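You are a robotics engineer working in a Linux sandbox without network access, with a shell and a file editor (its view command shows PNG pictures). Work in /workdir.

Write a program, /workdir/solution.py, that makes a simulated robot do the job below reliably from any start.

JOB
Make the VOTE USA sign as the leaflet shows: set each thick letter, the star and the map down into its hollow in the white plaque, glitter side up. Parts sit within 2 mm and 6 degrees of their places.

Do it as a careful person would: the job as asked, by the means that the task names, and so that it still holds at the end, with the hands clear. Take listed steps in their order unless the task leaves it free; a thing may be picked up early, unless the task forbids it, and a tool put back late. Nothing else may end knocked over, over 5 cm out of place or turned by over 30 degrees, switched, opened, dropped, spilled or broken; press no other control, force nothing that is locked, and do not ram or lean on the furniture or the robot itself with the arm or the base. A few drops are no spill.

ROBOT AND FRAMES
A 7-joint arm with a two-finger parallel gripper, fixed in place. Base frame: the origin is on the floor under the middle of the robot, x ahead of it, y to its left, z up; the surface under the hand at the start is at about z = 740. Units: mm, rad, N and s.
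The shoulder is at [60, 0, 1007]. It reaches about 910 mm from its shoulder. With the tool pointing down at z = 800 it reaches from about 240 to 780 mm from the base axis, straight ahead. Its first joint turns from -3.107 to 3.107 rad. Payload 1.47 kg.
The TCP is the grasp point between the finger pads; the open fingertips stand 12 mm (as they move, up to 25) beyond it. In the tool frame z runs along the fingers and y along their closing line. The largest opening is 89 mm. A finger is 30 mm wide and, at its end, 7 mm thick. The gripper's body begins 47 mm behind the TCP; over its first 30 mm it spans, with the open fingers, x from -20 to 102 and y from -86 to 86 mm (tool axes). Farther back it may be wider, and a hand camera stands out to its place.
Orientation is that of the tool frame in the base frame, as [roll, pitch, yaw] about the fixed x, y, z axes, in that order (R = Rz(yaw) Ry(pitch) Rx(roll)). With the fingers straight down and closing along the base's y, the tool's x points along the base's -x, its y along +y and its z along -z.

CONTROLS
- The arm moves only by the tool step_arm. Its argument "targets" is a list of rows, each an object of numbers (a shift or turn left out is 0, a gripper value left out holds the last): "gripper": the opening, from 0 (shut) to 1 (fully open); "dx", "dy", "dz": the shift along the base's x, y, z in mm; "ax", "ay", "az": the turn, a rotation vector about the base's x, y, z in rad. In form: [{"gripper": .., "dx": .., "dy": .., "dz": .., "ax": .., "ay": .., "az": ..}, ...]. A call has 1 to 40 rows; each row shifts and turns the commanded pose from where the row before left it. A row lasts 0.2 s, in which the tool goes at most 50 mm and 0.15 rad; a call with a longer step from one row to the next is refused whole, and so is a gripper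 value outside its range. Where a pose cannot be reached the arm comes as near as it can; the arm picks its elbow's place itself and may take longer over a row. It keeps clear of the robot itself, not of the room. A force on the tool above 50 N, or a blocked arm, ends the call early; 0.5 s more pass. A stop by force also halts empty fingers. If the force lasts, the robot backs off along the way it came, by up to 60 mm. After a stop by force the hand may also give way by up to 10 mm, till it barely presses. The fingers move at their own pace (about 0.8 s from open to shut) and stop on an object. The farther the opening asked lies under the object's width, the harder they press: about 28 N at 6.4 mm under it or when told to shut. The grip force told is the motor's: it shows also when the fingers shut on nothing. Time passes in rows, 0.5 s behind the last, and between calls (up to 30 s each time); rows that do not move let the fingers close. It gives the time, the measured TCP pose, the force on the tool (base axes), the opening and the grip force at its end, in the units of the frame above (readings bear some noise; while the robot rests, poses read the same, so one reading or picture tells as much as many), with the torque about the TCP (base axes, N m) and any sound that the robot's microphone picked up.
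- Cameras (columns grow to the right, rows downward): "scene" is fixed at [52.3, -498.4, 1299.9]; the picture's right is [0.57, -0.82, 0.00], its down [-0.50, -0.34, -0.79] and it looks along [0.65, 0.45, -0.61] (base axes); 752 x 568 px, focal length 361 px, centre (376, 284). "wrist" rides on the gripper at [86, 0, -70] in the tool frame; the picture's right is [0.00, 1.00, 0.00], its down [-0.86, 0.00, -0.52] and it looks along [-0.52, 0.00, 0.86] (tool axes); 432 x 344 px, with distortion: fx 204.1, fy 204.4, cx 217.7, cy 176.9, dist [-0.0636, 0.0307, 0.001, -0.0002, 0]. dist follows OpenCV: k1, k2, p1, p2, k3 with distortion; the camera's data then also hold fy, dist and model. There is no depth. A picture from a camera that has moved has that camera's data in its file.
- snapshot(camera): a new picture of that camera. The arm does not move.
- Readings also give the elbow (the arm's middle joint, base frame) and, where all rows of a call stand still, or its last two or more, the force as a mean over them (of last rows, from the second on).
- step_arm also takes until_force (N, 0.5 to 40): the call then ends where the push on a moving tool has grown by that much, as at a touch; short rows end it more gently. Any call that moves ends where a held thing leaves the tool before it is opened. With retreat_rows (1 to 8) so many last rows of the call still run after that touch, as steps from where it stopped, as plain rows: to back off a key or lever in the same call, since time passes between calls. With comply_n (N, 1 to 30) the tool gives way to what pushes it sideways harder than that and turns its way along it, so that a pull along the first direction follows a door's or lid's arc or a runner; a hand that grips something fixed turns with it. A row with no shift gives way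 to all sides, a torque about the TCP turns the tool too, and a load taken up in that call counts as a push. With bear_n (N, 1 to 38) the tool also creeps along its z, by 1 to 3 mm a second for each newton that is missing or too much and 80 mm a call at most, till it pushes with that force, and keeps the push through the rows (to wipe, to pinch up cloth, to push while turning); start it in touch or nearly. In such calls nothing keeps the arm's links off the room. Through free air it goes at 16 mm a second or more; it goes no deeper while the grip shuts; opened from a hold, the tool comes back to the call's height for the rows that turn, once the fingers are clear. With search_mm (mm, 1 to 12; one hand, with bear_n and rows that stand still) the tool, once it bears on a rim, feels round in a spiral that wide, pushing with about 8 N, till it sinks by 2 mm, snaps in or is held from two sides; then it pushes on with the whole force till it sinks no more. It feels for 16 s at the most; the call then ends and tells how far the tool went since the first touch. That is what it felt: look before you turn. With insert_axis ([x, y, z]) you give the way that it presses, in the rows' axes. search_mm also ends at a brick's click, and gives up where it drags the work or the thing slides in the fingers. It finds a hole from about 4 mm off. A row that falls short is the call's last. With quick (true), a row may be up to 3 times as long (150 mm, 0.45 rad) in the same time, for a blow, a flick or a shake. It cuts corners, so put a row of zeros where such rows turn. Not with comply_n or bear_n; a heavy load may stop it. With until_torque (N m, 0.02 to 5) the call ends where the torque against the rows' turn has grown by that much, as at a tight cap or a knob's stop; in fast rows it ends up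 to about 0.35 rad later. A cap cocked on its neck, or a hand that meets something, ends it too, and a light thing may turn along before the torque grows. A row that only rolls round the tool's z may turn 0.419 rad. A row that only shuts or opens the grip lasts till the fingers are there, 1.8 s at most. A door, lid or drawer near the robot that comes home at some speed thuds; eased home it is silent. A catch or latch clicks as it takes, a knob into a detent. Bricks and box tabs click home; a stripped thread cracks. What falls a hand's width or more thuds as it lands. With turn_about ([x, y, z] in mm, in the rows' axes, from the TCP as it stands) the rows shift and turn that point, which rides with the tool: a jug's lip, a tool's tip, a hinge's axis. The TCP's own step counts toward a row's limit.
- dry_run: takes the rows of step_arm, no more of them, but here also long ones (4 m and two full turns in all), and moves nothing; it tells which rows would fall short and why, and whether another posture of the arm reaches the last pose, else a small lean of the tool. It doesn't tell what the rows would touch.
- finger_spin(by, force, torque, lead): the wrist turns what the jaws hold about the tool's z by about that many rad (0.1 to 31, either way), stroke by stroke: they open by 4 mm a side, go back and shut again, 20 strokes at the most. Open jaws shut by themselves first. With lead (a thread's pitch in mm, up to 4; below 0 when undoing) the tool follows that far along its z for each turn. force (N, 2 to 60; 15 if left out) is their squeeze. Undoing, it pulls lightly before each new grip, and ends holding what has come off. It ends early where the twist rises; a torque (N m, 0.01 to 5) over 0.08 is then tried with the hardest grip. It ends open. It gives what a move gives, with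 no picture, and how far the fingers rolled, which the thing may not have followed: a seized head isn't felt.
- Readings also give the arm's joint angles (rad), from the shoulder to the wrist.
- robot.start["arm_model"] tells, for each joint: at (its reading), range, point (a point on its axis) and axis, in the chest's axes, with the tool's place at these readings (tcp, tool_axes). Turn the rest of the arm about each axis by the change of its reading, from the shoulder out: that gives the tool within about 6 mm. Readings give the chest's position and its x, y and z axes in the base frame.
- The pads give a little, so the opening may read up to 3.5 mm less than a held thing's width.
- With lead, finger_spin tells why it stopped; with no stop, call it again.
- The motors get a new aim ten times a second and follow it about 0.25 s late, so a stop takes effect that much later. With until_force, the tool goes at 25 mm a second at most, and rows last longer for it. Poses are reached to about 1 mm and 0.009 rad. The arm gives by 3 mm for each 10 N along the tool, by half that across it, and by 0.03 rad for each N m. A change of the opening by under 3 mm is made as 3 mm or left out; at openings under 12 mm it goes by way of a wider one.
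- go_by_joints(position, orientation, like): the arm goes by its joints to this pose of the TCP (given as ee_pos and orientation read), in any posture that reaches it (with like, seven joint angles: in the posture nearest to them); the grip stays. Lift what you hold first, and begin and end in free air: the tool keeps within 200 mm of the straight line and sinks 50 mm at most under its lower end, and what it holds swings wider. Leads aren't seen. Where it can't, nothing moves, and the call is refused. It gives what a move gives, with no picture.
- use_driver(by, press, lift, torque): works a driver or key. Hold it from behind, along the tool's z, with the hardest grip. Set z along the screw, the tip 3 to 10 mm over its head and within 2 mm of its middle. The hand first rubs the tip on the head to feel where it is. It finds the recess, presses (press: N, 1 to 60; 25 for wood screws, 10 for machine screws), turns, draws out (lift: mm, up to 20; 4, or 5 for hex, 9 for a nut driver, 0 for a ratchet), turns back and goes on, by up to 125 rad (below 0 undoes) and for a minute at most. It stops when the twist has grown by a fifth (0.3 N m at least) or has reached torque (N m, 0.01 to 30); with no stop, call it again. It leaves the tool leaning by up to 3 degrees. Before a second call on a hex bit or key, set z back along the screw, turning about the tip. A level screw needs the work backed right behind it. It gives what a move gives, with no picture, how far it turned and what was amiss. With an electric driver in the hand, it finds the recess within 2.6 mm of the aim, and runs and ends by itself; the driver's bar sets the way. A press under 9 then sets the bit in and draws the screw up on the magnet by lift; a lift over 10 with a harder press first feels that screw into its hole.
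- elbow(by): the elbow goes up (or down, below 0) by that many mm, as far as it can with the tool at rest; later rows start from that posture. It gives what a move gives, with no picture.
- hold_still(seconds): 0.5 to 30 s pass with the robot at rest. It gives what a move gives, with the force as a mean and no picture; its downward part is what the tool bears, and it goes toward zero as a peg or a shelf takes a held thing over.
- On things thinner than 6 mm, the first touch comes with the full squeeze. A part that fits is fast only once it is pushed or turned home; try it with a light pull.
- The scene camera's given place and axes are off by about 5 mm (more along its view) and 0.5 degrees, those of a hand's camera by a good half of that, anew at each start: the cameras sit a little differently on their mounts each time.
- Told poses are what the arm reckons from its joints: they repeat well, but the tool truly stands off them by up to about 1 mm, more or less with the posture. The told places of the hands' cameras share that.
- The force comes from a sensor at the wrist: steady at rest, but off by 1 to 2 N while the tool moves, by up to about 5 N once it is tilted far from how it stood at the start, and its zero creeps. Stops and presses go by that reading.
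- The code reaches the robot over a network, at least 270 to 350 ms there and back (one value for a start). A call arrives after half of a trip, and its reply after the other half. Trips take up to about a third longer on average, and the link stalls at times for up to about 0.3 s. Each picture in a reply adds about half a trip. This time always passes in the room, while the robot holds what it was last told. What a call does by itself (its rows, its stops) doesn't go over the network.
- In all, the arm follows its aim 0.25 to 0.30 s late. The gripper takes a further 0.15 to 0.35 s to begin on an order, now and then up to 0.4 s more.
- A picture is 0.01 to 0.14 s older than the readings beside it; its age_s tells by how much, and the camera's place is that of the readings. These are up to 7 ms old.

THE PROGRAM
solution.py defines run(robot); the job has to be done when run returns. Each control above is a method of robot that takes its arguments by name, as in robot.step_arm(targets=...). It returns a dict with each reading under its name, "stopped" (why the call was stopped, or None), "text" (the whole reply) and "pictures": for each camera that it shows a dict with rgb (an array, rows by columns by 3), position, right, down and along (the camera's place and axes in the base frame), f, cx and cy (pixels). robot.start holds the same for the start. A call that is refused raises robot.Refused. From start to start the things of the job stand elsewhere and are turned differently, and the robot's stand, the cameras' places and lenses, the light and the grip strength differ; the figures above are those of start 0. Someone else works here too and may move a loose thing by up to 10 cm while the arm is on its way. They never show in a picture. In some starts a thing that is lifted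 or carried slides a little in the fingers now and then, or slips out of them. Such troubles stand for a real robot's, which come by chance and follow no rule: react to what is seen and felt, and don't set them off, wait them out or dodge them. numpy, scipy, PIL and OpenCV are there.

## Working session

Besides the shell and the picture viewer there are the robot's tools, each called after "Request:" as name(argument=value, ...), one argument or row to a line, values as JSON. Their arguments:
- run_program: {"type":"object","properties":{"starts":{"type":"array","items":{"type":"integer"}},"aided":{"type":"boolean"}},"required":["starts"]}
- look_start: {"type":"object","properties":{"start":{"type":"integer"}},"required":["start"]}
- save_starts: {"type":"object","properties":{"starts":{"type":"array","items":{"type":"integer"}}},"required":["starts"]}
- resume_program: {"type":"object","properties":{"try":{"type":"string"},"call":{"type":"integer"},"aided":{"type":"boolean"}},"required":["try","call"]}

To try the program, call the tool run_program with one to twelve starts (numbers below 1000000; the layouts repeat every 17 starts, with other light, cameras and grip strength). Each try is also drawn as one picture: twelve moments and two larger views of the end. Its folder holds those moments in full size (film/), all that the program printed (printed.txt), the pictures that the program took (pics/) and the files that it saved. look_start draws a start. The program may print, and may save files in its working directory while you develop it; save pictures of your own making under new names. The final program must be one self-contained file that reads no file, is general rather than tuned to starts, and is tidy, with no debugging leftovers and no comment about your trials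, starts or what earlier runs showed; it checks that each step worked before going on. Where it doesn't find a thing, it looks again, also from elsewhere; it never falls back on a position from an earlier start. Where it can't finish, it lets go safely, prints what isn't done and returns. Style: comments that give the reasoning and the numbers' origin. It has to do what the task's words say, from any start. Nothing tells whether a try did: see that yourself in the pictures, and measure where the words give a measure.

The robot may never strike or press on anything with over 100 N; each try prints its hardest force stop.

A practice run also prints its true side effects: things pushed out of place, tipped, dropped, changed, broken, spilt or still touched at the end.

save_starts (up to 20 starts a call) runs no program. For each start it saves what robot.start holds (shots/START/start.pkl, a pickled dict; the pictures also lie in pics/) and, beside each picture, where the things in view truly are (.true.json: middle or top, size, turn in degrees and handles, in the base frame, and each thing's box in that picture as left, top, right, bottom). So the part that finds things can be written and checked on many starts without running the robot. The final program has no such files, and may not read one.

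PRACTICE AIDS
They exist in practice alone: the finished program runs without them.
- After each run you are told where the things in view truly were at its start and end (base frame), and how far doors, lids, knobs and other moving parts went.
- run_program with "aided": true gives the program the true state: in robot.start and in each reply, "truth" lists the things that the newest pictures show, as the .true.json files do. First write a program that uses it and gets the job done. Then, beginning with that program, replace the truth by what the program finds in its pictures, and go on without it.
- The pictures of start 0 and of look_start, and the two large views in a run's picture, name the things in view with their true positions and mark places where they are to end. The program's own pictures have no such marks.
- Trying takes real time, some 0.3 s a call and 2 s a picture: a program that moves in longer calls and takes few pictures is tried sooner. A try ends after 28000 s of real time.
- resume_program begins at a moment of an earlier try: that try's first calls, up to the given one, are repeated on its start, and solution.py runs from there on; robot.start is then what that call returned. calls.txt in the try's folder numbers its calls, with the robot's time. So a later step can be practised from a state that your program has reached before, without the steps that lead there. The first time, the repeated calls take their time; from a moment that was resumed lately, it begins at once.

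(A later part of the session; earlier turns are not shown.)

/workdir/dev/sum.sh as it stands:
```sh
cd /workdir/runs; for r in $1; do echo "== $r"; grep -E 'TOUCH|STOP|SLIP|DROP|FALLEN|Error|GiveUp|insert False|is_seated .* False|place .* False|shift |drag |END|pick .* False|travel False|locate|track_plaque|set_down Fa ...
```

Request:
run_program(
  starts=[200,201,202,203,204,205,206,207,208,209,210,211],
)

```text
start 200: the program ran to its end; ended at 820 s after 490 calls; force stops 0; side effects: none; picture: runs/043_start200/film.png
truly, at the start (base frame, mm): sign plaque middle [457.0, 338.0, 749.0], turned -44.0 degrees; thick v letter middle [614.0, 59.0, 748.0], turned -89.0 degrees; thick o letter middle [487.0, 144.0, 748.0], turned 173.0 degrees; thick t letter middle [558.0, 198.0, 748.0], turned 50.0 degrees; thick e letter middle [697.0, 71.0, 748.0], turned -28.0 degrees; thick u letter middle [558.0, 108.0, 748.0], turned -41.0 degrees; thick s letter middle [337.0, 250.0, 748.0], turned -176.0 degrees; thick a letter middle [845.0, 244.0, 748.0], turned 6.0 degrees; thick red star middle [780.0, 123.0, 748.0], turned -17.0 degrees; thick glitter map inlay middle [648.0, 172.0, 748.0], turned 4.0 degrees; thumb nut middle [141.0, 482.0, 746.0], turned -45.0 degrees; clamp frame middle [188.0, 597.0, 757.0], turned -43.0 degrees; frame rest middle [188.0, 597.0, 746.0], turned -45.0 degrees; sign leaflet middle [631.0, 429.0, 873.0], turned -45.0 degrees
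truly, at the end (base frame, mm): sign plaque middle [457.0, 338.0, 749.0], turned -44.0 degrees; thick v letter middle [409.0, 430.0, 760.0], turned -45.0 degrees; thick o letter middle [445.0, 394.0, 760.0], turned 9.0 degrees; thick t letter middle [481.0, 360.0, 760.0], turned -44.0 degrees; thick e letter middle [511.0, 331.0, 760.0], turned -44.0 degrees; thick u letter middle [365.0, 383.0, 760.0], turned -45.0 degrees; thick s letter middle [396.0, 353.0, 760.0], turned -45.0 degrees; thick a letter middle [431.0, 319.0, 760.0], turned -44.0 degrees; thick red star middle [545.0, 292.0, 760.0], turned 172.0 degrees; thick glitter map inlay middle [489.0, 263.0, 760.0], turned -44.0 degrees; sign leaflet middle [631.0, 429.0, 873.0], turned -45.0 degrees; thumb nut middle [141.0, 482.0, 746.0], turned -45.0 degrees; clamp frame middle [188.0, 597.0, 757.0], turned -43.0 degrees; frame rest middle [188.0, 597.0, 746.0], turned -45.0 degrees; thumb nut middle [86.0, 508.0, 746.0], turned -45.0 degrees
All nine parts sit in their hollows.

start 201: the program ran to its end; ended at 1274 s after 765 calls; force stops 0; side effects: none; picture: runs/043_start201/film.png
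truly, at the start (base frame, mm): sign plaque middle [421.0, -9.0, 749.0], turned -93.0 degrees; thick v letter middle [337.0, -350.0, 748.0], turned -55.0 degrees; thick o letter middle [361.0, -227.0, 748.0], turned -86.0 degrees; thick t letter middle [446.0, -281.0, 748.0], turned 133.0 degrees; thick e letter middle [577.0, -365.0, 748.0], turned 154.0 degrees; thick u letter middle [453.0, -185.0, 748.0], turned 122.0 degrees; thick s letter middle [322.0, -426.0, 748.0], turned -28.0 degrees; thick a letter middle [294.0, -192.0, 748.0], turned -107.0 degrees; thick red star middle [489.0, -383.0, 748.0], turned -45.0 degrees; thick glitter map inlay middle [290.0, -88.0, 748.0], turned 11.0 degrees
truly, at the end (base frame, mm): sign plaque middle [421.0, -9.0, 749.0], turned -93.0 degrees; thick v letter middle [458.0, 87.0, 760.0], turned -93.0 degrees; thick o letter middle [456.0, 36.0, 760.0], turned -149.0 degrees; thick t letter middle [453.0, -13.0, 760.0], turned -93.0 degrees; thick e letter middle [451.0, -55.0, 760.0], turned -93.0 degrees; thick u letter middle [395.0, 88.0, 760.0], turned -93.0 degrees; thick s letter middle [393.0, 45.0, 760.0], turned 87.0 degrees; thick a letter middle [390.0, -3.0, 760.0], turned -93.0 degrees; thick red star middle [447.0, -108.0, 760.0], turned -164.0 degrees; thick glitter map inlay middle [386.0, -83.0, 760.0], turned -93.0 degrees; sign leaflet middle [644.0, -103.0, 873.0], turned -92.0 degrees; thumb nut middle [340.0, 291.0, 746.0], turned -90.0 degrees; clamp frame middle [455.0, 340.0, 757.0], turned -88.0 degrees; frame rest middle [455.0, 340.0, 746.0], turned -90.0 degrees; thumb nut middle [320.0, 349.0, 746.0], turned -90.0 degrees; thumb nut middle [340.0, 407.0, 746.0], turned -90.0 degrees
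All nine parts sit in their hollows.

start 202: the program ran to its end; ended at 844 s after 497 calls; force stops 0; side effects: none; picture: runs/043_start202/film.png
truly, at the start (base frame, mm): sign plaque middle [497.0, 343.0, 749.0], turned -43.0 degrees; thick v letter middle [804.0, 70.0, 748.0], turned 99.0 degrees; thick o letter middle [650.0, 41.0, 748.0], turned -9.0 degrees; thick t letter middle [696.0, 211.0, 748.0], turned -59.0 degrees; thick e letter middle [469.0, 159.0, 748.0], turned 29.0 degrees; thick u letter middle [709.0, 0.0, 748.0], turned -130.0 degrees; thick s letter middle [606.0, 171.0, 748.0], turned -35.0 degrees; thick a letter middle [552.0, 102.0, 748.0], turned -145.0 degrees; thick red star middle [727.0, 106.0, 748.0], turned -85.0 degrees; thick glitter map inlay middle [866.0, 130.0, 748.0], turned 44.0 degrees; sign leaflet middle [725.0, 404.0, 873.0], turned -44.0 degrees; thumb nut middle [211.0, 482.0, 746.0], turned -45.0 degrees; clamp frame middle [258.0, 598.0, 757.0], turned -43.0 degrees
truly, at the end (base frame, mm): sign plaque middle [497.0, 343.0, 749.0], turned -43.0 degrees; thick v letter middle [447.0, 433.0, 760.0], turned -43.0 degrees; thick o letter middle [485.0, 398.0, 760.0], turned 158.0 degrees; thick t letter middle [520.0, 365.0, 760.0], turned -43.0 degrees; thick e letter middle [552.0, 336.0, 760.0], turned -43.0 degrees; thick u letter middle [405.0, 384.0, 760.0], turned -43.0 degrees; thick s letter middle [437.0, 355.0, 760.0], turned -43.0 degrees; thick a letter middle [473.0, 322.0, 760.0], turned -43.0 degrees; thick red star middle [589.0, 302.0, 760.0], turned -42.0 degrees; thick glitter map inlay middle [532.0, 268.0, 760.0], turned -42.0 degrees; sign leaflet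 middle [725.0, 404.0, 873.0], turned -44.0 degrees; thumb nut middle [211.0, 482.0, 746.0], turned -45.0 degrees; clamp frame middle [258.0, 598.0, 757.0], turned -43.0 degrees; frame rest middle [258.0, 598.0, 746.0], turned -45.0 degrees; thumb nut middle [156.0, 508.0, 746.0], turned -45.0 degrees; thumb nut middle [129.0, 564.0, 746.0], turned -45.0 degrees
All nine parts sit in their hollows.

start 203: the program ran to its end; ended at 750 s after 428 calls; force stops 0; side effects: none; picture: runs/043_start203/film.png
truly, at the start (base frame, mm): sign plaque middle [349.0, 386.0, 749.0], turned -64.0 degrees; thick v letter middle [546.0, 72.0, 748.0], turned 118.0 degrees; thick o letter middle [687.0, 182.0, 748.0], turned 112.0 degrees; thick t letter middle [425.0, 167.0, 748.0], turned -95.0 degrees; thick e letter middle [750.0, 281.0, 748.0], turned -57.0 degrees; thick u letter middle [466.0, 114.0, 748.0], turned 178.0 degrees; thick s letter middle [575.0, 217.0, 748.0], turned 26.0 degrees; thick a letter middle [634.0, 137.0, 748.0], turned 144.0 degrees; thick red star middle [517.0, 7.0, 748.0], turned 124.0 degrees; thick glitter map inlay middle [481.0, 238.0, 748.0], turned 56.0 degrees; sign leaflet middle [570.0, 479.0, 873.0], turned -45.0 degrees
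truly, at the end (base frame, mm): sign plaque middle [349.0, 386.0, 749.0], turned -64.0 degrees; thick v letter middle [335.0, 489.0, 760.0], turned -64.0 degrees; thick o letter middle [357.0, 442.0, 760.0], turned -102.0 degrees; thick t letter middle [378.0, 398.0, 760.0], turned -64.0 degrees; thick e letter middle [397.0, 361.0, 760.0], turned -63.0 degrees; thick u letter middle [278.0, 459.0, 760.0], turned -64.0 degrees; thick s letter middle [297.0, 419.0, 760.0], turned 116.0 degrees; thick a letter middle [318.0, 375.0, 760.0], turned -64.0 degrees; thick red star middle [420.0, 315.0, 760.0], turned -64.0 degrees; thick glitter map inlay middle [354.0, 304.0, 760.0], turned -63.0 degrees; sign leaflet middle [569.0, 479.0, 873.0], turned -45.0 degrees; thumb nut middle [70.0, 552.0, 746.0], turned -45.0 degrees; clamp frame middle [117.0, 668.0, 757.0], turned -43.0 degrees; frame rest middle [117.0, 668.0, 746.0], turned -45.0 degrees; thumb nut middle [15.0, 579.0, 746.0], turned -45.0 degrees; thumb nut middle [-12.0, 634.0, 746.0], turned -45.0 degrees
All nine parts sit in their hollows.

start 204: the program ran to its end; ended at 633 s after 378 calls; force stops 0; side effects: none; picture: runs/043_start204/film.png
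truly, at the start (base frame, mm): sign plaque middle [398.0, 310.0, 749.0], turned -52.0 degrees; thick v letter middle [659.0, -3.0, 748.0], turned -31.0 degrees; thick o letter middle [530.0, 152.0, 748.0], turned 130.0 degrees; thick t letter middle [590.0, 191.0, 748.0], turned 27.0 degrees; thick e letter middle [551.0, -65.0, 748.0], turned -162.0 degrees; thick u letter middle [783.0, 148.0, 748.0], turned -157.0 degrees; thick s letter middle [668.0, 120.0, 748.0], turned -48.0 degrees; thick a letter middle [376.0, 149.0, 748.0], turned 105.0 degrees; thick red star middle [443.0, 60.0, 748.0], turned 103.0 degrees; thick glitter map inlay middle [566.0, 54.0, 748.0], turned -50.0 degrees; sign leaflet middle [602.0, 382.0, 873.0], turned -45.0 degrees; clamp frame middle [152.0, 562.0, 757.0], turned -43.0 degrees
truly, at the end (base frame, mm): sign plaque middle [398.0, 310.0, 749.0], turned -52.0 degrees; thick v letter middle [364.0, 406.0, 760.0], turned -52.0 degrees; thick o letter middle [395.0, 366.0, 760.0], turned -132.0 degrees; thick t letter middle [425.0, 328.0, 760.0], turned -52.0 degrees; thick e letter middle [451.0, 294.0, 760.0], turned -52.0 degrees; thick u letter middle [314.0, 366.0, 760.0], turned -52.0 degrees; thick s letter middle [340.0, 331.0, 760.0], turned -52.0 degrees; thick a letter middle [371.0, 293.0, 760.0], turned -52.0 degrees; thick red star middle [482.0, 252.0, 760.0], turned -124.0 degrees; thick glitter map inlay middle [420.0, 230.0, 760.0], turned -52.0 degrees; sign leaflet middle [602.0, 382.0, 873.0], turned -45.0 degrees; thumb nut middle [105.0, 446.0, 746.0], turned -45.0 degrees; clamp frame middle [152.0, 562.0, 757.0], turned -43.0 degrees; frame rest middle [152.0, 562.0, 746.0], turned -45.0 degrees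; thumb nut middle [50.0, 473.0, 746.0], turned -45.0 degrees; thumb nut middle [23.0, 528.0, 746.0], turned -45.0 degrees
All nine parts sit in their hollows.

start 205: the program ran to its end; ended at 697 s after 411 calls; force stops 0; side effects: none; picture: runs/043_start205/film.png
truly, at the start (base frame, mm): sign plaque middle [480.0, 309.0, 749.0], turned -47.0 degrees; thick v letter middle [547.0, 81.0, 748.0], turned 54.0 degrees; thick o letter middle [657.0, -28.0, 748.0], turned -129.0 degrees; thick t letter middle [872.0, 191.0, 748.0], turned 52.0 degrees; thick e letter middle [411.0, 125.0, 748.0], turned 26.0 degrees; thick u letter middle [646.0, -104.0, 748.0], turned 44.0 degrees; thick s letter middle [731.0, 15.0, 748.0], turned -61.0 degrees; thick a letter middle [482.0, 138.0, 748.0], turned 146.0 degrees; thick red star middle [796.0, 140.0, 748.0], turned 85.0 degrees; thick glitter map inlay middle [650.0, 150.0, 748.0], turned -25.0 degrees; sign leaflet middle [672.0, 382.0, 873.0], turned -45.0 degrees; clamp frame middle [223.0, 562.0, 757.0], turned -43.0 degrees
truly, at the end (base frame, mm): sign plaque middle [480.0, 309.0, 749.0], turned -47.0 degrees; thick v letter middle [437.0, 403.0, 760.0], turned -47.0 degrees; thick o letter middle [471.0, 365.0, 760.0], turned -56.0 degrees; thick t letter middle [505.0, 330.0, 760.0], turned -47.0 degrees; thick e letter middle [534.0, 299.0, 760.0], turned -46.0 degrees; thick u letter middle [391.0, 357.0, 760.0], turned -46.0 degrees; thick s letter middle [421.0, 325.0, 760.0], turned -47.0 degrees; thick a letter middle [454.0, 291.0, 760.0], turned -47.0 degrees; thick red star middle [567.0, 258.0, 760.0], turned 169.0 degrees; thick glitter map inlay middle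 [509.0, 232.0, 760.0], turned -47.0 degrees; sign leaflet middle [672.0, 382.0, 873.0], turned -45.0 degrees; thumb nut middle [176.0, 446.0, 746.0], turned -45.0 degrees; clamp frame middle [223.0, 562.0, 757.0], turned -43.0 degrees; frame rest middle [223.0, 562.0, 746.0], turned -45.0 degrees; thumb nut middle [121.0, 473.0, 746.0], turned -45.0 degrees; thumb nut middle [94.0, 528.0, 746.0], turned -45.0 degrees
All nine parts sit in their hollows.

start 206: the program ran to its end; ended at 721 s after 416 calls; force stops 0; side effects: none; picture: runs/043_start206/film.png
truly, at the start (base frame, mm): sign plaque middle [338.0, 474.0, 749.0], turned 117.0 degrees; thick v letter middle [818.0, 245.0, 748.0], turned -177.0 degrees; thick o letter middle [582.0, 44.0, 748.0], turned -161.0 degrees; thick t letter middle [747.0, 132.0, 748.0], turned -59.0 degrees; thick e letter middle [678.0, 100.0, 748.0], turned -44.0 degrees; thick u letter middle [466.0, 143.0, 748.0], turned 19.0 degrees; thick s letter middle [534.0, 288.0, 748.0], turned -17.0 degrees; thick a letter middle [396.0, 269.0, 748.0], turned 25.0 degrees; thick red star middle [660.0, 195.0, 748.0], turned 165.0 degrees; thick glitter map inlay middle [586.0, 146.0, 748.0], turned -46.0 degrees
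truly, at the end (base frame, mm): sign plaque middle [338.0, 474.0, 749.0], turned 117.0 degrees; thick v letter middle [354.0, 373.0, 760.0], turned 117.0 degrees; thick o letter middle [331.0, 418.0, 760.0], turned 46.0 degrees; thick t letter middle [308.0, 462.0, 760.0], turned 117.0 degrees; thick e letter middle [290.0, 499.0, 760.0], turned 117.0 degrees; thick u letter middle [410.0, 404.0, 760.0], turned 117.0 degrees; thick s letter middle [391.0, 442.0, 760.0], turned 116.0 degrees; thick a letter middle [368.0, 486.0, 760.0], turned 118.0 degrees; thick red star middle [266.0, 547.0, 760.0], turned 45.0 degrees; thick glitter map inlay middle [332.0, 557.0, 760.0], turned 117.0 degrees; sign leaflet middle [629.0, 499.0, 873.0], turned -45.0 degrees; thumb nut middle [141.0, 552.0, 746.0], turned -45.0 degrees; clamp frame middle [188.0, 668.0, 757.0], turned -43.0 degrees; frame rest middle [188.0, 668.0, 746.0], turned -45.0 degrees; thumb nut middle [86.0, 579.0, 746.0], turned -45.0 degrees; thumb nut middle [59.0, 634.0, 746.0], turned -45.0 degrees
All nine parts sit in their hollows.

start 207: the program ran to its end; ended at 800 s after 475 calls; force stops 0; side effects: none; picture: runs/043_start207/film.png
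truly, at the start (base frame, mm): sign plaque middle [327.0, 485.0, 749.0], turned -49.0 degrees; thick v letter middle [679.0, 193.0, 748.0], turned -15.0 degrees; thick o letter middle [506.0, 266.0, 748.0], turned -40.0 degrees; thick t letter middle [260.0, 381.0, 748.0], turned -168.0 degrees; thick e letter middle [552.0, 123.0, 748.0], turned 128.0 degrees; thick u letter middle [549.0, 326.0, 748.0], turned 12.0 degrees; thick s letter middle [459.0, 350.0, 748.0], turned 9.0 degrees; thick a letter middle [416.0, 256.0, 748.0], turned 3.0 degrees; thick red star middle [788.0, 315.0, 748.0], turned -167.0 degrees; thick glitter map inlay middle [572.0, 214.0, 748.0], turned -53.0 degrees; thumb nut middle [70.0, 623.0, 746.0], turned -45.0 degrees; thumb nut middle [15.0, 650.0, 746.0], turned -45.0 degrees
truly, at the end (base frame, mm): sign plaque middle [327.0, 485.0, 749.0], turned -49.0 degrees; thick v letter middle [288.0, 580.0, 760.0], turned -50.0 degrees; thick o letter middle [321.0, 541.0, 760.0], turned -60.0 degrees; thick t letter middle [353.0, 504.0, 760.0], turned -50.0 degrees; thick e letter middle [380.0, 472.0, 760.0], turned -50.0 degrees; thick u letter middle [240.0, 537.0, 760.0], turned -50.0 degrees; thick s letter middle [268.0, 504.0, 760.0], turned 130.0 degrees; thick a letter middle [301.0, 467.0, 760.0], turned -50.0 degrees; thick red star middle [411.0, 434.0, 760.0], turned 23.0 degrees; thick glitter map inlay middle [352.0, 406.0, 760.0], turned -49.0 degrees; sign leaflet middle [604.0, 518.0, 873.0], turned -47.0 degrees; thumb nut middle [70.0, 623.0, 746.0], turned -45.0 degrees; clamp frame middle [117.0, 739.0, 757.0], turned -43.0 degrees
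All nine parts sit in their hollows.

start 208: the program ran to its end; ended at 758 s after 437 calls; force stops 0; side effects: none; picture: runs/043_start208/film.png
truly, at the start (base frame, mm): sign plaque middle [294.0, 409.0, 749.0], turned -45.0 degrees; thick v letter middle [652.0, 171.0, 748.0], turned -132.0 degrees; thick o letter middle [364.0, 129.0, 748.0], turned -69.0 degrees; thick t letter middle [404.0, 227.0, 748.0], turned 68.0 degrees; thick e letter middle [503.0, 67.0, 748.0], turned -146.0 degrees; thick u letter middle [537.0, 233.0, 748.0], turned -34.0 degrees; thick s letter middle [169.0, 339.0, 748.0], turned -62.0 degrees; thick a letter middle [282.0, 230.0, 748.0], turned -19.0 degrees; thick red star middle [727.0, 290.0, 748.0], turned 73.0 degrees; thick glitter map inlay middle [497.0, 162.0, 748.0], turned -40.0 degrees; sign leaflet middle [432.0, 531.0, 873.0], turned -46.0 degrees
truly, at the end (base frame, mm): sign plaque middle [294.0, 409.0, 749.0], turned -45.0 degrees; thick v letter middle [247.0, 501.0, 760.0], turned -46.0 degrees; thick o letter middle [283.0, 465.0, 760.0], turned 156.0 degrees; thick t letter middle [318.0, 430.0, 760.0], turned -44.0 degrees; thick e letter middle [348.0, 400.0, 760.0], turned -44.0 degrees; thick u letter middle [203.0, 454.0, 760.0], turned -45.0 degrees; thick s letter middle [234.0, 423.0, 760.0], turned -45.0 degrees; thick a letter middle [269.0, 390.0, 760.0], turned -45.0 degrees; thick red star middle [385.0, 362.0, 760.0], turned -117.0 degrees; thick glitter map inlay middle [326.0, 333.0, 760.0], turned -45.0 degrees; sign leaflet middle [432.0, 531.0, 873.0], turned -46.0 degrees; thumb nut middle [-1.0, 552.0, 746.0], turned -45.0 degrees; clamp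 frame middle [46.0, 668.0, 757.0], turned -43.0 degrees; frame rest middle [46.0, 668.0, 746.0], turned -45.0 degrees; thumb nut middle [-56.0, 579.0, 746.0], turned -45.0 degrees; thumb nut middle [-83.0, 634.0, 746.0], turned -45.0 degrees
All nine parts sit in their hollows.

start 209: the program ran to its end; ended at 659 s after 397 calls; force stops 0; side effects: none; picture: runs/043_start209/film.png
truly, at the start (base frame, mm): sign plaque middle [178.0, 378.0, 749.0], turned -53.0 degrees; thick v letter middle [553.0, 123.0, 748.0], turned -68.0 degrees; thick o letter middle [470.0, 169.0, 748.0], turned -128.0 degrees; thick t letter middle [659.0, 260.0, 748.0], turned -70.0 degrees; thick e letter middle [680.0, 343.0, 748.0], turned -150.0 degrees; thick u letter middle [386.0, 326.0, 748.0], turned 37.0 degrees; thick s letter middle [641.0, 176.0, 748.0], turned -139.0 degrees; thick a letter middle [431.0, 284.0, 748.0], turned -132.0 degrees; thick red star middle [443.0, 81.0, 748.0], turned -117.0 degrees; thick glitter map inlay middle [386.0, 199.0, 748.0], turned -40.0 degrees
truly, at the end (base frame, mm): sign plaque middle [178.0, 378.0, 749.0], turned -53.0 degrees; thick v letter middle [145.0, 476.0, 760.0], turned -53.0 degrees; thick o letter middle [175.0, 435.0, 760.0], turned -151.0 degrees; thick t letter middle [205.0, 396.0, 760.0], turned -53.0 degrees; thick e letter middle [231.0, 362.0, 760.0], turned -53.0 degrees; thick u letter middle [95.0, 435.0, 760.0], turned -52.0 degrees; thick s letter middle [121.0, 400.0, 760.0], turned -53.0 degrees; thick a letter middle [150.0, 362.0, 760.0], turned -53.0 degrees; thick red star middle [262.0, 319.0, 760.0], turned -124.0 degrees; thick glitter map inlay middle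 [199.0, 298.0, 760.0], turned -53.0 degrees; thumb nut middle [-1.0, 552.0, 746.0], turned -45.0 degrees; thumb nut middle [-56.0, 579.0, 746.0], turned -45.0 degrees; clamp frame middle [46.0, 668.0, 757.0], turned -43.0 degrees; frame rest middle [46.0, 668.0, 746.0], turned -45.0 degrees; sign leaflet middle [447.0, 509.0, 873.0], turned -44.0 degrees; thumb nut middle [-83.0, 634.0, 746.0], turned -45.0 degrees
All nine parts sit in their hollows.

start 210: the program ran to its end; ended at 827 s after 480 calls; force stops 0; side effects: none; picture: runs/043_start210/film.png
truly, at the start (base frame, mm): sign plaque middle [413.0, 354.0, 749.0], turned 37.0 degrees; thick v letter middle [534.0, 233.0, 748.0], turned -107.0 degrees; thick o letter middle [728.0, 18.0, 748.0], turned -73.0 degrees; thick t letter middle [615.0, 166.0, 748.0], turned -148.0 degrees; thick e letter middle [589.0, 87.0, 748.0], turned 10.0 degrees; thick u letter middle [596.0, 272.0, 748.0], turned 161.0 degrees; thick s letter middle [839.0, 165.0, 748.0], turned 125.0 degrees; thick a letter middle [464.0, 153.0, 748.0], turned 164.0 degrees; thick red star middle [769.0, 143.0, 748.0], turned -50.0 degrees; thick glitter map inlay middle [686.0, 127.0, 748.0], turned -56.0 degrees; door middle [334.0, -546.0, 999.0], turned to 0.0 degrees (shut 0.0, open 100.0)
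truly, at the end (base frame, mm): sign plaque middle [413.0, 354.0, 749.0], turned 37.0 degrees; thick v letter middle [315.0, 321.0, 760.0], turned 37.0 degrees; thick o letter middle [357.0, 351.0, 760.0], turned -156.0 degrees; thick t letter middle [396.0, 381.0, 760.0], turned 37.0 degrees; thick e letter middle [429.0, 406.0, 760.0], turned 38.0 degrees; thick u letter middle [357.0, 271.0, 760.0], turned 37.0 degrees; thick s letter middle [391.0, 297.0, 760.0], turned 37.0 degrees; thick a letter middle [430.0, 327.0, 760.0], turned 37.0 degrees; thick red star middle [473.0, 437.0, 760.0], turned -35.0 degrees; thick glitter map inlay middle [494.0, 375.0, 760.0], turned 37.0 degrees; thumb nut middle [211.0, 482.0, 746.0], turned -45.0 degrees; thumb nut middle [156.0, 508.0, 746.0], turned -45.0 degrees; clamp frame middle [258.0, 598.0, 757.0], turned -43.0 degrees; frame rest middle [258.0, 598.0, 746.0], turned -45.0 degrees; thumb nut middle [129.0, 564.0, 746.0], turned -45.0 degrees; sign leaflet middle [708.0, 418.0, 873.0], turned -45.0 degrees
truly, parts that move: door turns from 0 (shut) to 100 (open) degrees: 0 at the start, 0 to 0 on the way, 0 at the end
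All nine parts sit in their hollows.

start 211: the program ran to its end; ended at 965 s after 539 calls; force stops 0; side effects: none; picture: runs/043_start211/film.png
truly, at the start (base frame, mm): sign plaque middle [387.0, 344.0, 749.0], turned -45.0 degrees; thick v letter middle [630.0, -45.0, 748.0], turned 49.0 degrees; thick o letter middle [500.0, 6.0, 748.0], turned -70.0 degrees; thick t letter middle [615.0, 141.0, 748.0], turned 34.0 degrees; thick e letter middle [563.0, -70.0, 748.0], turned -70.0 degrees; thick u letter middle [804.0, 148.0, 748.0], turned 6.0 degrees; thick s letter middle [376.0, 132.0, 748.0], turned -25.0 degrees; thick a letter middle [525.0, 203.0, 748.0], turned -36.0 degrees; thick red star middle [656.0, 16.0, 748.0], turned 136.0 degrees; thick glitter map inlay middle [569.0, 60.0, 748.0], turned -53.0 degrees; sign leaflet middle [602.0, 382.0, 873.0], turned -45.0 degrees
truly, at the end (base frame, mm): sign plaque middle [387.0, 344.0, 749.0], turned -45.0 degrees; thick v letter middle [341.0, 436.0, 760.0], turned -46.0 degrees; thick o letter middle [377.0, 400.0, 760.0], turned 35.0 degrees; thick t letter middle [411.0, 365.0, 760.0], turned -45.0 degrees; thick e letter middle [441.0, 335.0, 760.0], turned -45.0 degrees; thick u letter middle [297.0, 389.0, 760.0], turned -45.0 degrees; thick s letter middle [327.0, 359.0, 760.0], turned -45.0 degrees; thick a letter middle [362.0, 324.0, 760.0], turned -45.0 degrees; thick red star middle [477.0, 299.0, 760.0], turned -45.0 degrees; thick glitter map inlay middle [418.0, 268.0, 760.0], turned -45.0 degrees; sign leaflet middle [602.0, 382.0, 873.0], turned -45.0 degrees; thumb nut middle [105.0, 446.0, 746.0], turned -45.0 degrees; clamp frame middle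 [152.0, 562.0, 757.0], turned -43.0 degrees; frame rest middle [152.0, 562.0, 746.0], turned -45.0 degrees; thumb nut middle [50.0, 473.0, 746.0], turned -45.0 degrees; thumb nut middle [23.0, 528.0, 746.0], turned -45.0 degrees
All nine parts sit in their hollows.
```

```bash
cd /workdir/dev; sh sum.sh '043_*' 16 | cut -c1-210
```

```text
== 043_start200
V:7 2 O:1 T:0 E:0 U:7 2 S:-0 
     542 SLIP A lower_to/set_down/put_away [377.9  217.7  786.5    1.89   0.75] 28.1 stopped in row 7: the held thing left the tool; the commanded pose i
   [rescue A True] A:0 star:-0 map:0 
     819 END VOTEUSAstarmap 757.93 cpu 28.79
== 043_start201
     127 STOP UNTWIST [ 0.13 -0.17 -0.14  2.   -0.02  1.31 -0.46] [-0.   -0.17 -0.02  2.   -0.    1.31 -0.  ] [-0.1  -0.9  -0.3  -0.48 -0.  ]
     155 SLIP V go/travel/insert [450.4   60.3  810.9   -1.59   0.01] 29.1 stopped in row 22: the held thing left the tool; the commanded pose is now the
     178 FALLEN V [] (434 2 759 y276 l0 s0.80)
   [retrieve V True] [rescue V True] V:7 7 7 7 7 6 7 7 6 7 7 7 1 O:0 
     432 STOP lower_to/insert/attempt [-0.65 -0.55  1.39  0.    0.  ] [0.3, 0.5, 0.5] 39.9 stopped in row 8: the force on the tool changed by as much as 
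   T:10 [insert False ] T:7 7 7 7 6 6 7 7 7 1 E:0 
     664 SLIP U insert/attempt/place [394.4   87.7  808.7   -1.63  -0.01] 0.0 stopped in row 1: the held thing left the tool; the commanded pose is now t
   [is_seated U False] 
     699 FALLEN U [] (399 88 765 y294 l0 s0.83)
   [retrieve U True] [rescue U True] U:5 0 S:0 A:6 0 star:6 6 6 6 6 6 6 6 6 6 6 6 6 6 6 [insert False ] star:0 map:0 
    1274 END VOTEUSAstarmap 757.93 cpu 40.76
== 043_start202
[shift V True] V:0 O:-0 T:0 E:1 
     403 SLIP U go/travel/insert [668.8   48.6  810.3    1.08   0.  ] 8.0 stopped in row 4: the held thing left the tool; the commanded pose is now the m
   [rescue U True] U:0 S:-0 A:0 star:0 [shift map True] map:0 
     843 END VOTEUSAstarmap 758.23 cpu 28.72
== 043_start203
V:0 O:0 T:0 [shift E True] E:0 U:0 S:0 A:0 star:0 map:0 
     749 END VOTEUSAstarmap 757.73 cpu 33.47
== 043_start204
V:1 O:-0 T:0 E:0 U:0 S:0 A:-0 star:0 map:0 
     633 END VOTEUSAstarmap 757.53 cpu 24.86
== 043_start205
V:0 O:0 [shift T False] [drag T True] [shift T True] T:0 E:0 U:-0 S:0 A:1 star:1 map:-0 
     696 END VOTEUSAstarmap 757.93 cpu 26.55
== 043_start206
[shift V True] V:0 O:0 T:0 E:0 U:0 S:0 A:0 star:-0 map:-0 
     720 END VOTEUSAstarmap 757.93 cpu 26.21
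== 043_start207
[shift V True] V:1 O:1 T:0 E:0 U:1 S:0 A:0 [shift star False] [drag star True] star:0 map:6 6 6 6 6 6 6 6 6 0 
     800 END VOTEUSAstarmap 758.23 cpu 28.77
== 043_start208
[shift V True] V:0 O:0 T:0 E:0 U:0 S:0 A:1 star:6 6 6 6 6 6 5 6 0 map:0 
     757 END VOTEUSAstarmap 757.83 cpu 27.79
== 043_start209
      16 STOP UNTWIST [ 1.83 -0.2  -0.51  2.   -0.1   1.31 -2.32] [ 1.24 -0.17  0.02  2.    0.    1.31 -0.  ] [ 0.8 -0.2  0.  -2.4  0. ]
   V:0 [pick O False] [pick O False] [pick O False] O:0 T:0 E:0 U:0 S:1 A:0 star:5 6 0 map:0 
     658 END VOTEUSAstarmap 758.23 cpu 26.19
== 043_start210
V:1 O:0 [pick T False] T:0 
     356 SLIP E go/travel/insert [540.1  186.4  810.6    0.32   0.  ] 0.0 stopped in row 6: the held thing left the tool; the commanded pose is now the m
   [rescue E True] E:0 U:0 [shift S True] S:0 A:0 star:0 map:0 
     826 END VOTEUSAstarmap 758.23 cpu 32.55
== 043_start211
[shift V True] V:6 6 0 O:0 
     351 SLIP T go/travel/insert [429.3  346.1  811.    -0.68   0.  ] 0.0 stopped in row 7: the held thing left the tool; the commanded pose is now the m
     374 FALLEN T [] (468 301 765 y336 l0 s0.79)
     408 SLIP T go/travel/set_down [292.5  243.3  833.3    0.87   0.  ] 0.0 stopped in row 7: the held thing left the tool; the commanded pose is now the
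   [rescue T True] T:-0 E:0 U:0 S:0 
     687 SLIP A lift_to/lift/pick [525.8  203.8  810.    -0.63   0.01] 27.3 stopped in row 4: the held thing left the tool; the commanded pose is now the
   [rescue A True] A:0 star:0 map:0 
     964 END VOTEUSAstarmap 758.13 cpu 45.95
```

```bash
cd /workdir/runs; grep -E 'TOUCH|hold \[|fit pick' 043_start201/notes.txt | cut -c1-100 | awk '/TOUCH/{ if ($7<3 || p!=1) print; p=1; next} {p=0; print}' | head -70; for r in 207 208; do echo; grep -E 'TOUCH|hold \[|fit pick' 043_start$r/notes.txt | cut -c1-100 | awk '/TOUCH/{ if ($7<3 || p!=1) print; p=1; next} {p=0; print}' | tail -16; done
```

```text
  140    fit pick V [-0.22 -0.47 -0.24] -2.05 0.89
  146    fit pick V [ 0.28  0.22 -0.51] -2.05 0.9
  220    fit pick V [-0.25  0.1  -0.41] -2.03 0.87
  227    fit pick V [ 0.66 -0.35  0.62] -2.03 0.8
  238    hold [-2.36  0.02 -0.  ] 0.55
  242    hold [-2.35  0.01  0.  ] 0.48
  246 TOUCH V 0.15 -0.08 0.14 7.14 2 hold -1.94 -0.15 31.47 0.0118 
  272    hold [-2.54 -0.06  0.  ] -0.01
  279 TOUCH V 0.34 0.83 -0.19 6.49 4 hold -2.13 -0.22 31.47 0.0033 
  303    hold [-2.57 -0.01  0.01] -0.16
  309 TOUCH V -1.17 -0.37 -0.03 6.79 3 hold -2.16 -0.17 31.48 0.0006 
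  331 TOUCH V 1.38 -0.64 0.03 0.88 7 hold -2.16 -0.17 31.48 0.0006 
  356    fit pick O [-0.03  0.12 29.62] -2.31 0.77
  363    fit pick O [-0.32  0.63 30.2 ] -2.31 0.79
  372    hold [ 0.47 -0.13 -0.  ] -0.0
  377    hold [ 0.24 -0.2   0.  ] 0.0
  388 TOUCH O -0.08 -0.30 0.33 0.21 7 hold -0.14 -0.14 31.57 0.5253 
  411    fit pick T [  1.    0.6 179.9] -2.31 0.89
  416    fit pick T [  1.12   0.53 179.7 ] -2.31 0.86
  428    hold [3.2  0.18 0.01] -1.13
  432    hold [3.08 0.28 0.01] -0.93
  438 TOUCH T 0.03 -0.31 0.28 10.07 3 hold 4.14 0.33 31.57 -3.1584 
  469    fit pick T [  -0.13   -0.6  -179.94] -2.22 0.9
  474    fit pick T [  -0.3    -0.54 -179.75] -2.22 0.86
  485    hold [2.09 0.21 0.  ] -0.85
  490    hold [2.05 0.47 0.01] -1.1
  494 TOUCH T 0.02 -0.45 0.18 6.81 1 hold 1.72 0.35 32.17 -3.1591 
  516    hold [2.02 0.46 0.01] -0.76
  520 TOUCH T 0.53 0.48 -0.18 6.50 2 hold 1.70 0.34 32.17 -3.1532 
  549 TOUCH T 1.21 0.78 -0.13 1.18 7 hold 1.70 0.34 32.17 -3.1532 
  584    fit pick E [  2.84   0.63 -90.2 ] -1.78 0.92
  590    fit pick E [  3.72   0.31 -90.43] -1.78 0.8
  603    hold [ 1.87  0.27 -0.37] -0.62
  608    hold [ 1.26  0.21 -0.25] -0.46
  613 TOUCH E 0.21 -0.32 -0.11 0.43 2 hold 11.47 0.16 34.00 -1.5760 
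  640    fit pick U [-0.21 -0.78  0.42] -1.87 0.92
  646    fit pick U [ 0.27 -0.22  0.71] -1.87 0.9
  662    hold [0. 0. 0.] 0.0
  747    fit pick U [-0.65  0.21 -0.1 ] -2.1 0.89
  752    fit pick U [ 0.12  0.21 -0.25] -2.1 0.91
  760    hold [ 0.69 -0.16 -0.  ] 0.37
  765    hold [ 0.49 -0.24 -0.  ] 0.38
  771 TOUCH U 0.01 0.11 -0.13 5.31 4 hold 0.37 -0.34 31.97 0.0047 
  778 TOUCH U 0.41 -0.06 -0.13 0.40 2 hold 0.37 -0.34 31.97 0.0047 
  810    fit pick S [-4.21  1.1  -0.2 ] -1.81 0.93
  815    fit pick S [-3.87  0.31 -0.19] -1.81 0.84
  828    hold [ 1.52 -0.46  0.01] -0.15
  832    hold [ 1.4  -0.5   0.01] -0.2
  840 TOUCH S 0.08 0.43 0.01 0.18 3 hold -2.70 -0.48 31.37 -0.0052 
  862    fit pick A [ 0.46 -0.61  0.37] -2.25 0.86
  868    fit pick A [-0.01  0.07  0.88] -2.25 0.9
  876    hold [ 0.82 -0.35 -0.  ] 0.14
  880    hold [ 0.73 -0.45 -0.  ] 0.23
  885 TOUCH A 0.14 0.27 -0.15 5.50 3 hold 0.89 -0.34 31.47 0.0062 
  891 TOUCH A 0.70 0.12 -0.14 0.31 1 hold 0.89 -0.34 31.47 0.0062 
  923    fit pick star [ -0.2   -1.48 -71.98] -1.9 0.78
  928    fit pick star [ -0.98  -1.75 -71.81] -1.9 0.81
  944    hold [0. 0. 0.] 0.0
  948    hold [0. 0. 0.] 0.0
  957 TOUCH star 0.08 0.49 -0.14 6.37 5 hold -0.31 2.27 31.46 -1.2564 
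  984    hold [0. 0. 0.] 0.0
  988 TOUCH star 0.55 0.96 -0.29 6.16 1 hold -0.31 2.27 31.46 -1.2564 
 1015    hold [0. 0. 0.] 0.0
 1021 TOUCH star -0.84 -0.51 0.15 6.00 3 hold -0.31 2.27 31.46 -1.2564 
 1080    fit pick star [  0.3    2.35 -36.37] -1.87 0.75
 1086    fit pick star [  0.52   2.59 -36.34] -1.87 0.86
 1092    hold [-0.09  0.39 -0.  ] 0.42
 1097    hold [ 0.15  0.44 -0.  ] 0.01
 1102 TOUCH star -0.19 -0.44 0.28 0.19 1 hold 0.53 -1.50 31.58 -0.6303 
 1130    fit pick map [-0.61  2.63  0.28] -2.06 0.74

  553    hold [ 0.6   0.11 -0.  ] 0.22
  558    hold [ 0.66  0.18 -0.  ] 0.27
  566 TOUCH A 0.05 0.40 -0.07 0.01 4 hold 0.81 0.23 31.67 0.0058 
  625    fit pick star [ -4.03  -1.23 -71.92] -1.77 0.88
  632    fit pick star [ -4.69  -1.36 -71.7 ] -1.77 0.87
  646    hold [ 1.34  0.03 -0.28] 0.32
  650    hold [ 1.11  0.09 -0.23] -0.02
  656 TOUCH star 0.10 -0.20 0.16 0.25 3 hold 3.64 2.26 33.83 -1.2559 
  687    fit pick map [ -0.08  -3.61 179.95] -1.63 0.85
  692    fit pick map [   0.04   -3.01 -179.99] -1.63 0.88
  702    hold [ 0.41 -0.29 -0.  ] -0.19
  706    hold [ 0.37 -0.3  -0.  ] 0.22
  716 TOUCH map 0.55 -0.13 0.16 6.12 6 hold 0.54 2.97 30.85 -3.1378 
  746    hold [ 0.14 -0.25 -0.  ] 0.66
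  750 TOUCH map 0.39 0.73 -0.10 5.56 1 hold 0.31 3.02 30.85 -3.1301 
  782 TOUCH map 1.24 0.63 0.00 0.42 3 hold 0.31 3.02 30.85 -3.1301 

  547    hold [ 1.16  0.46 -0.  ] 0.16
  552    hold [0.77 0.35 0.  ] -0.12
  557 TOUCH A -0.06 0.38 -0.29 0.73 2 hold 1.26 0.17 31.57 -0.0014 
  593    fit pick star [  -3.64   -2.13 -144.01] -1.79 0.76
  598    fit pick star [  -4.55   -2.15 -143.68] -1.79 0.76
  615    hold [ 1.18  0.18 -0.24] -0.27
  620    hold [ 1.33  0.24 -0.27] -0.24
  626 TOUCH star 0.47 -0.17 0.02 6.02 3 hold 3.19 2.59 33.08 -2.5174 
  662    hold [ 1.01  0.42 -0.21] -0.24
  667 TOUCH star 0.14 0.45 -0.00 6.03 2 hold 2.88 2.77 33.15 -2.5174 
  686 TOUCH star 0.55 -0.05 0.03 0.42 3 hold 2.88 2.77 33.15 -2.5174 
  708    fit pick map [-1.67  2.9  -0.25] -2.03 0.73
  716    fit pick map [0.58 3.13 0.41] -2.03 0.78
  724    hold [1.03 0.28 0.  ] -0.15
  728    hold [1.2  0.49 0.  ] -0.13
  738 TOUCH map 0.10 0.48 -0.10 0.26 7 hold 1.71 -2.63 31.37 0.0000 
```

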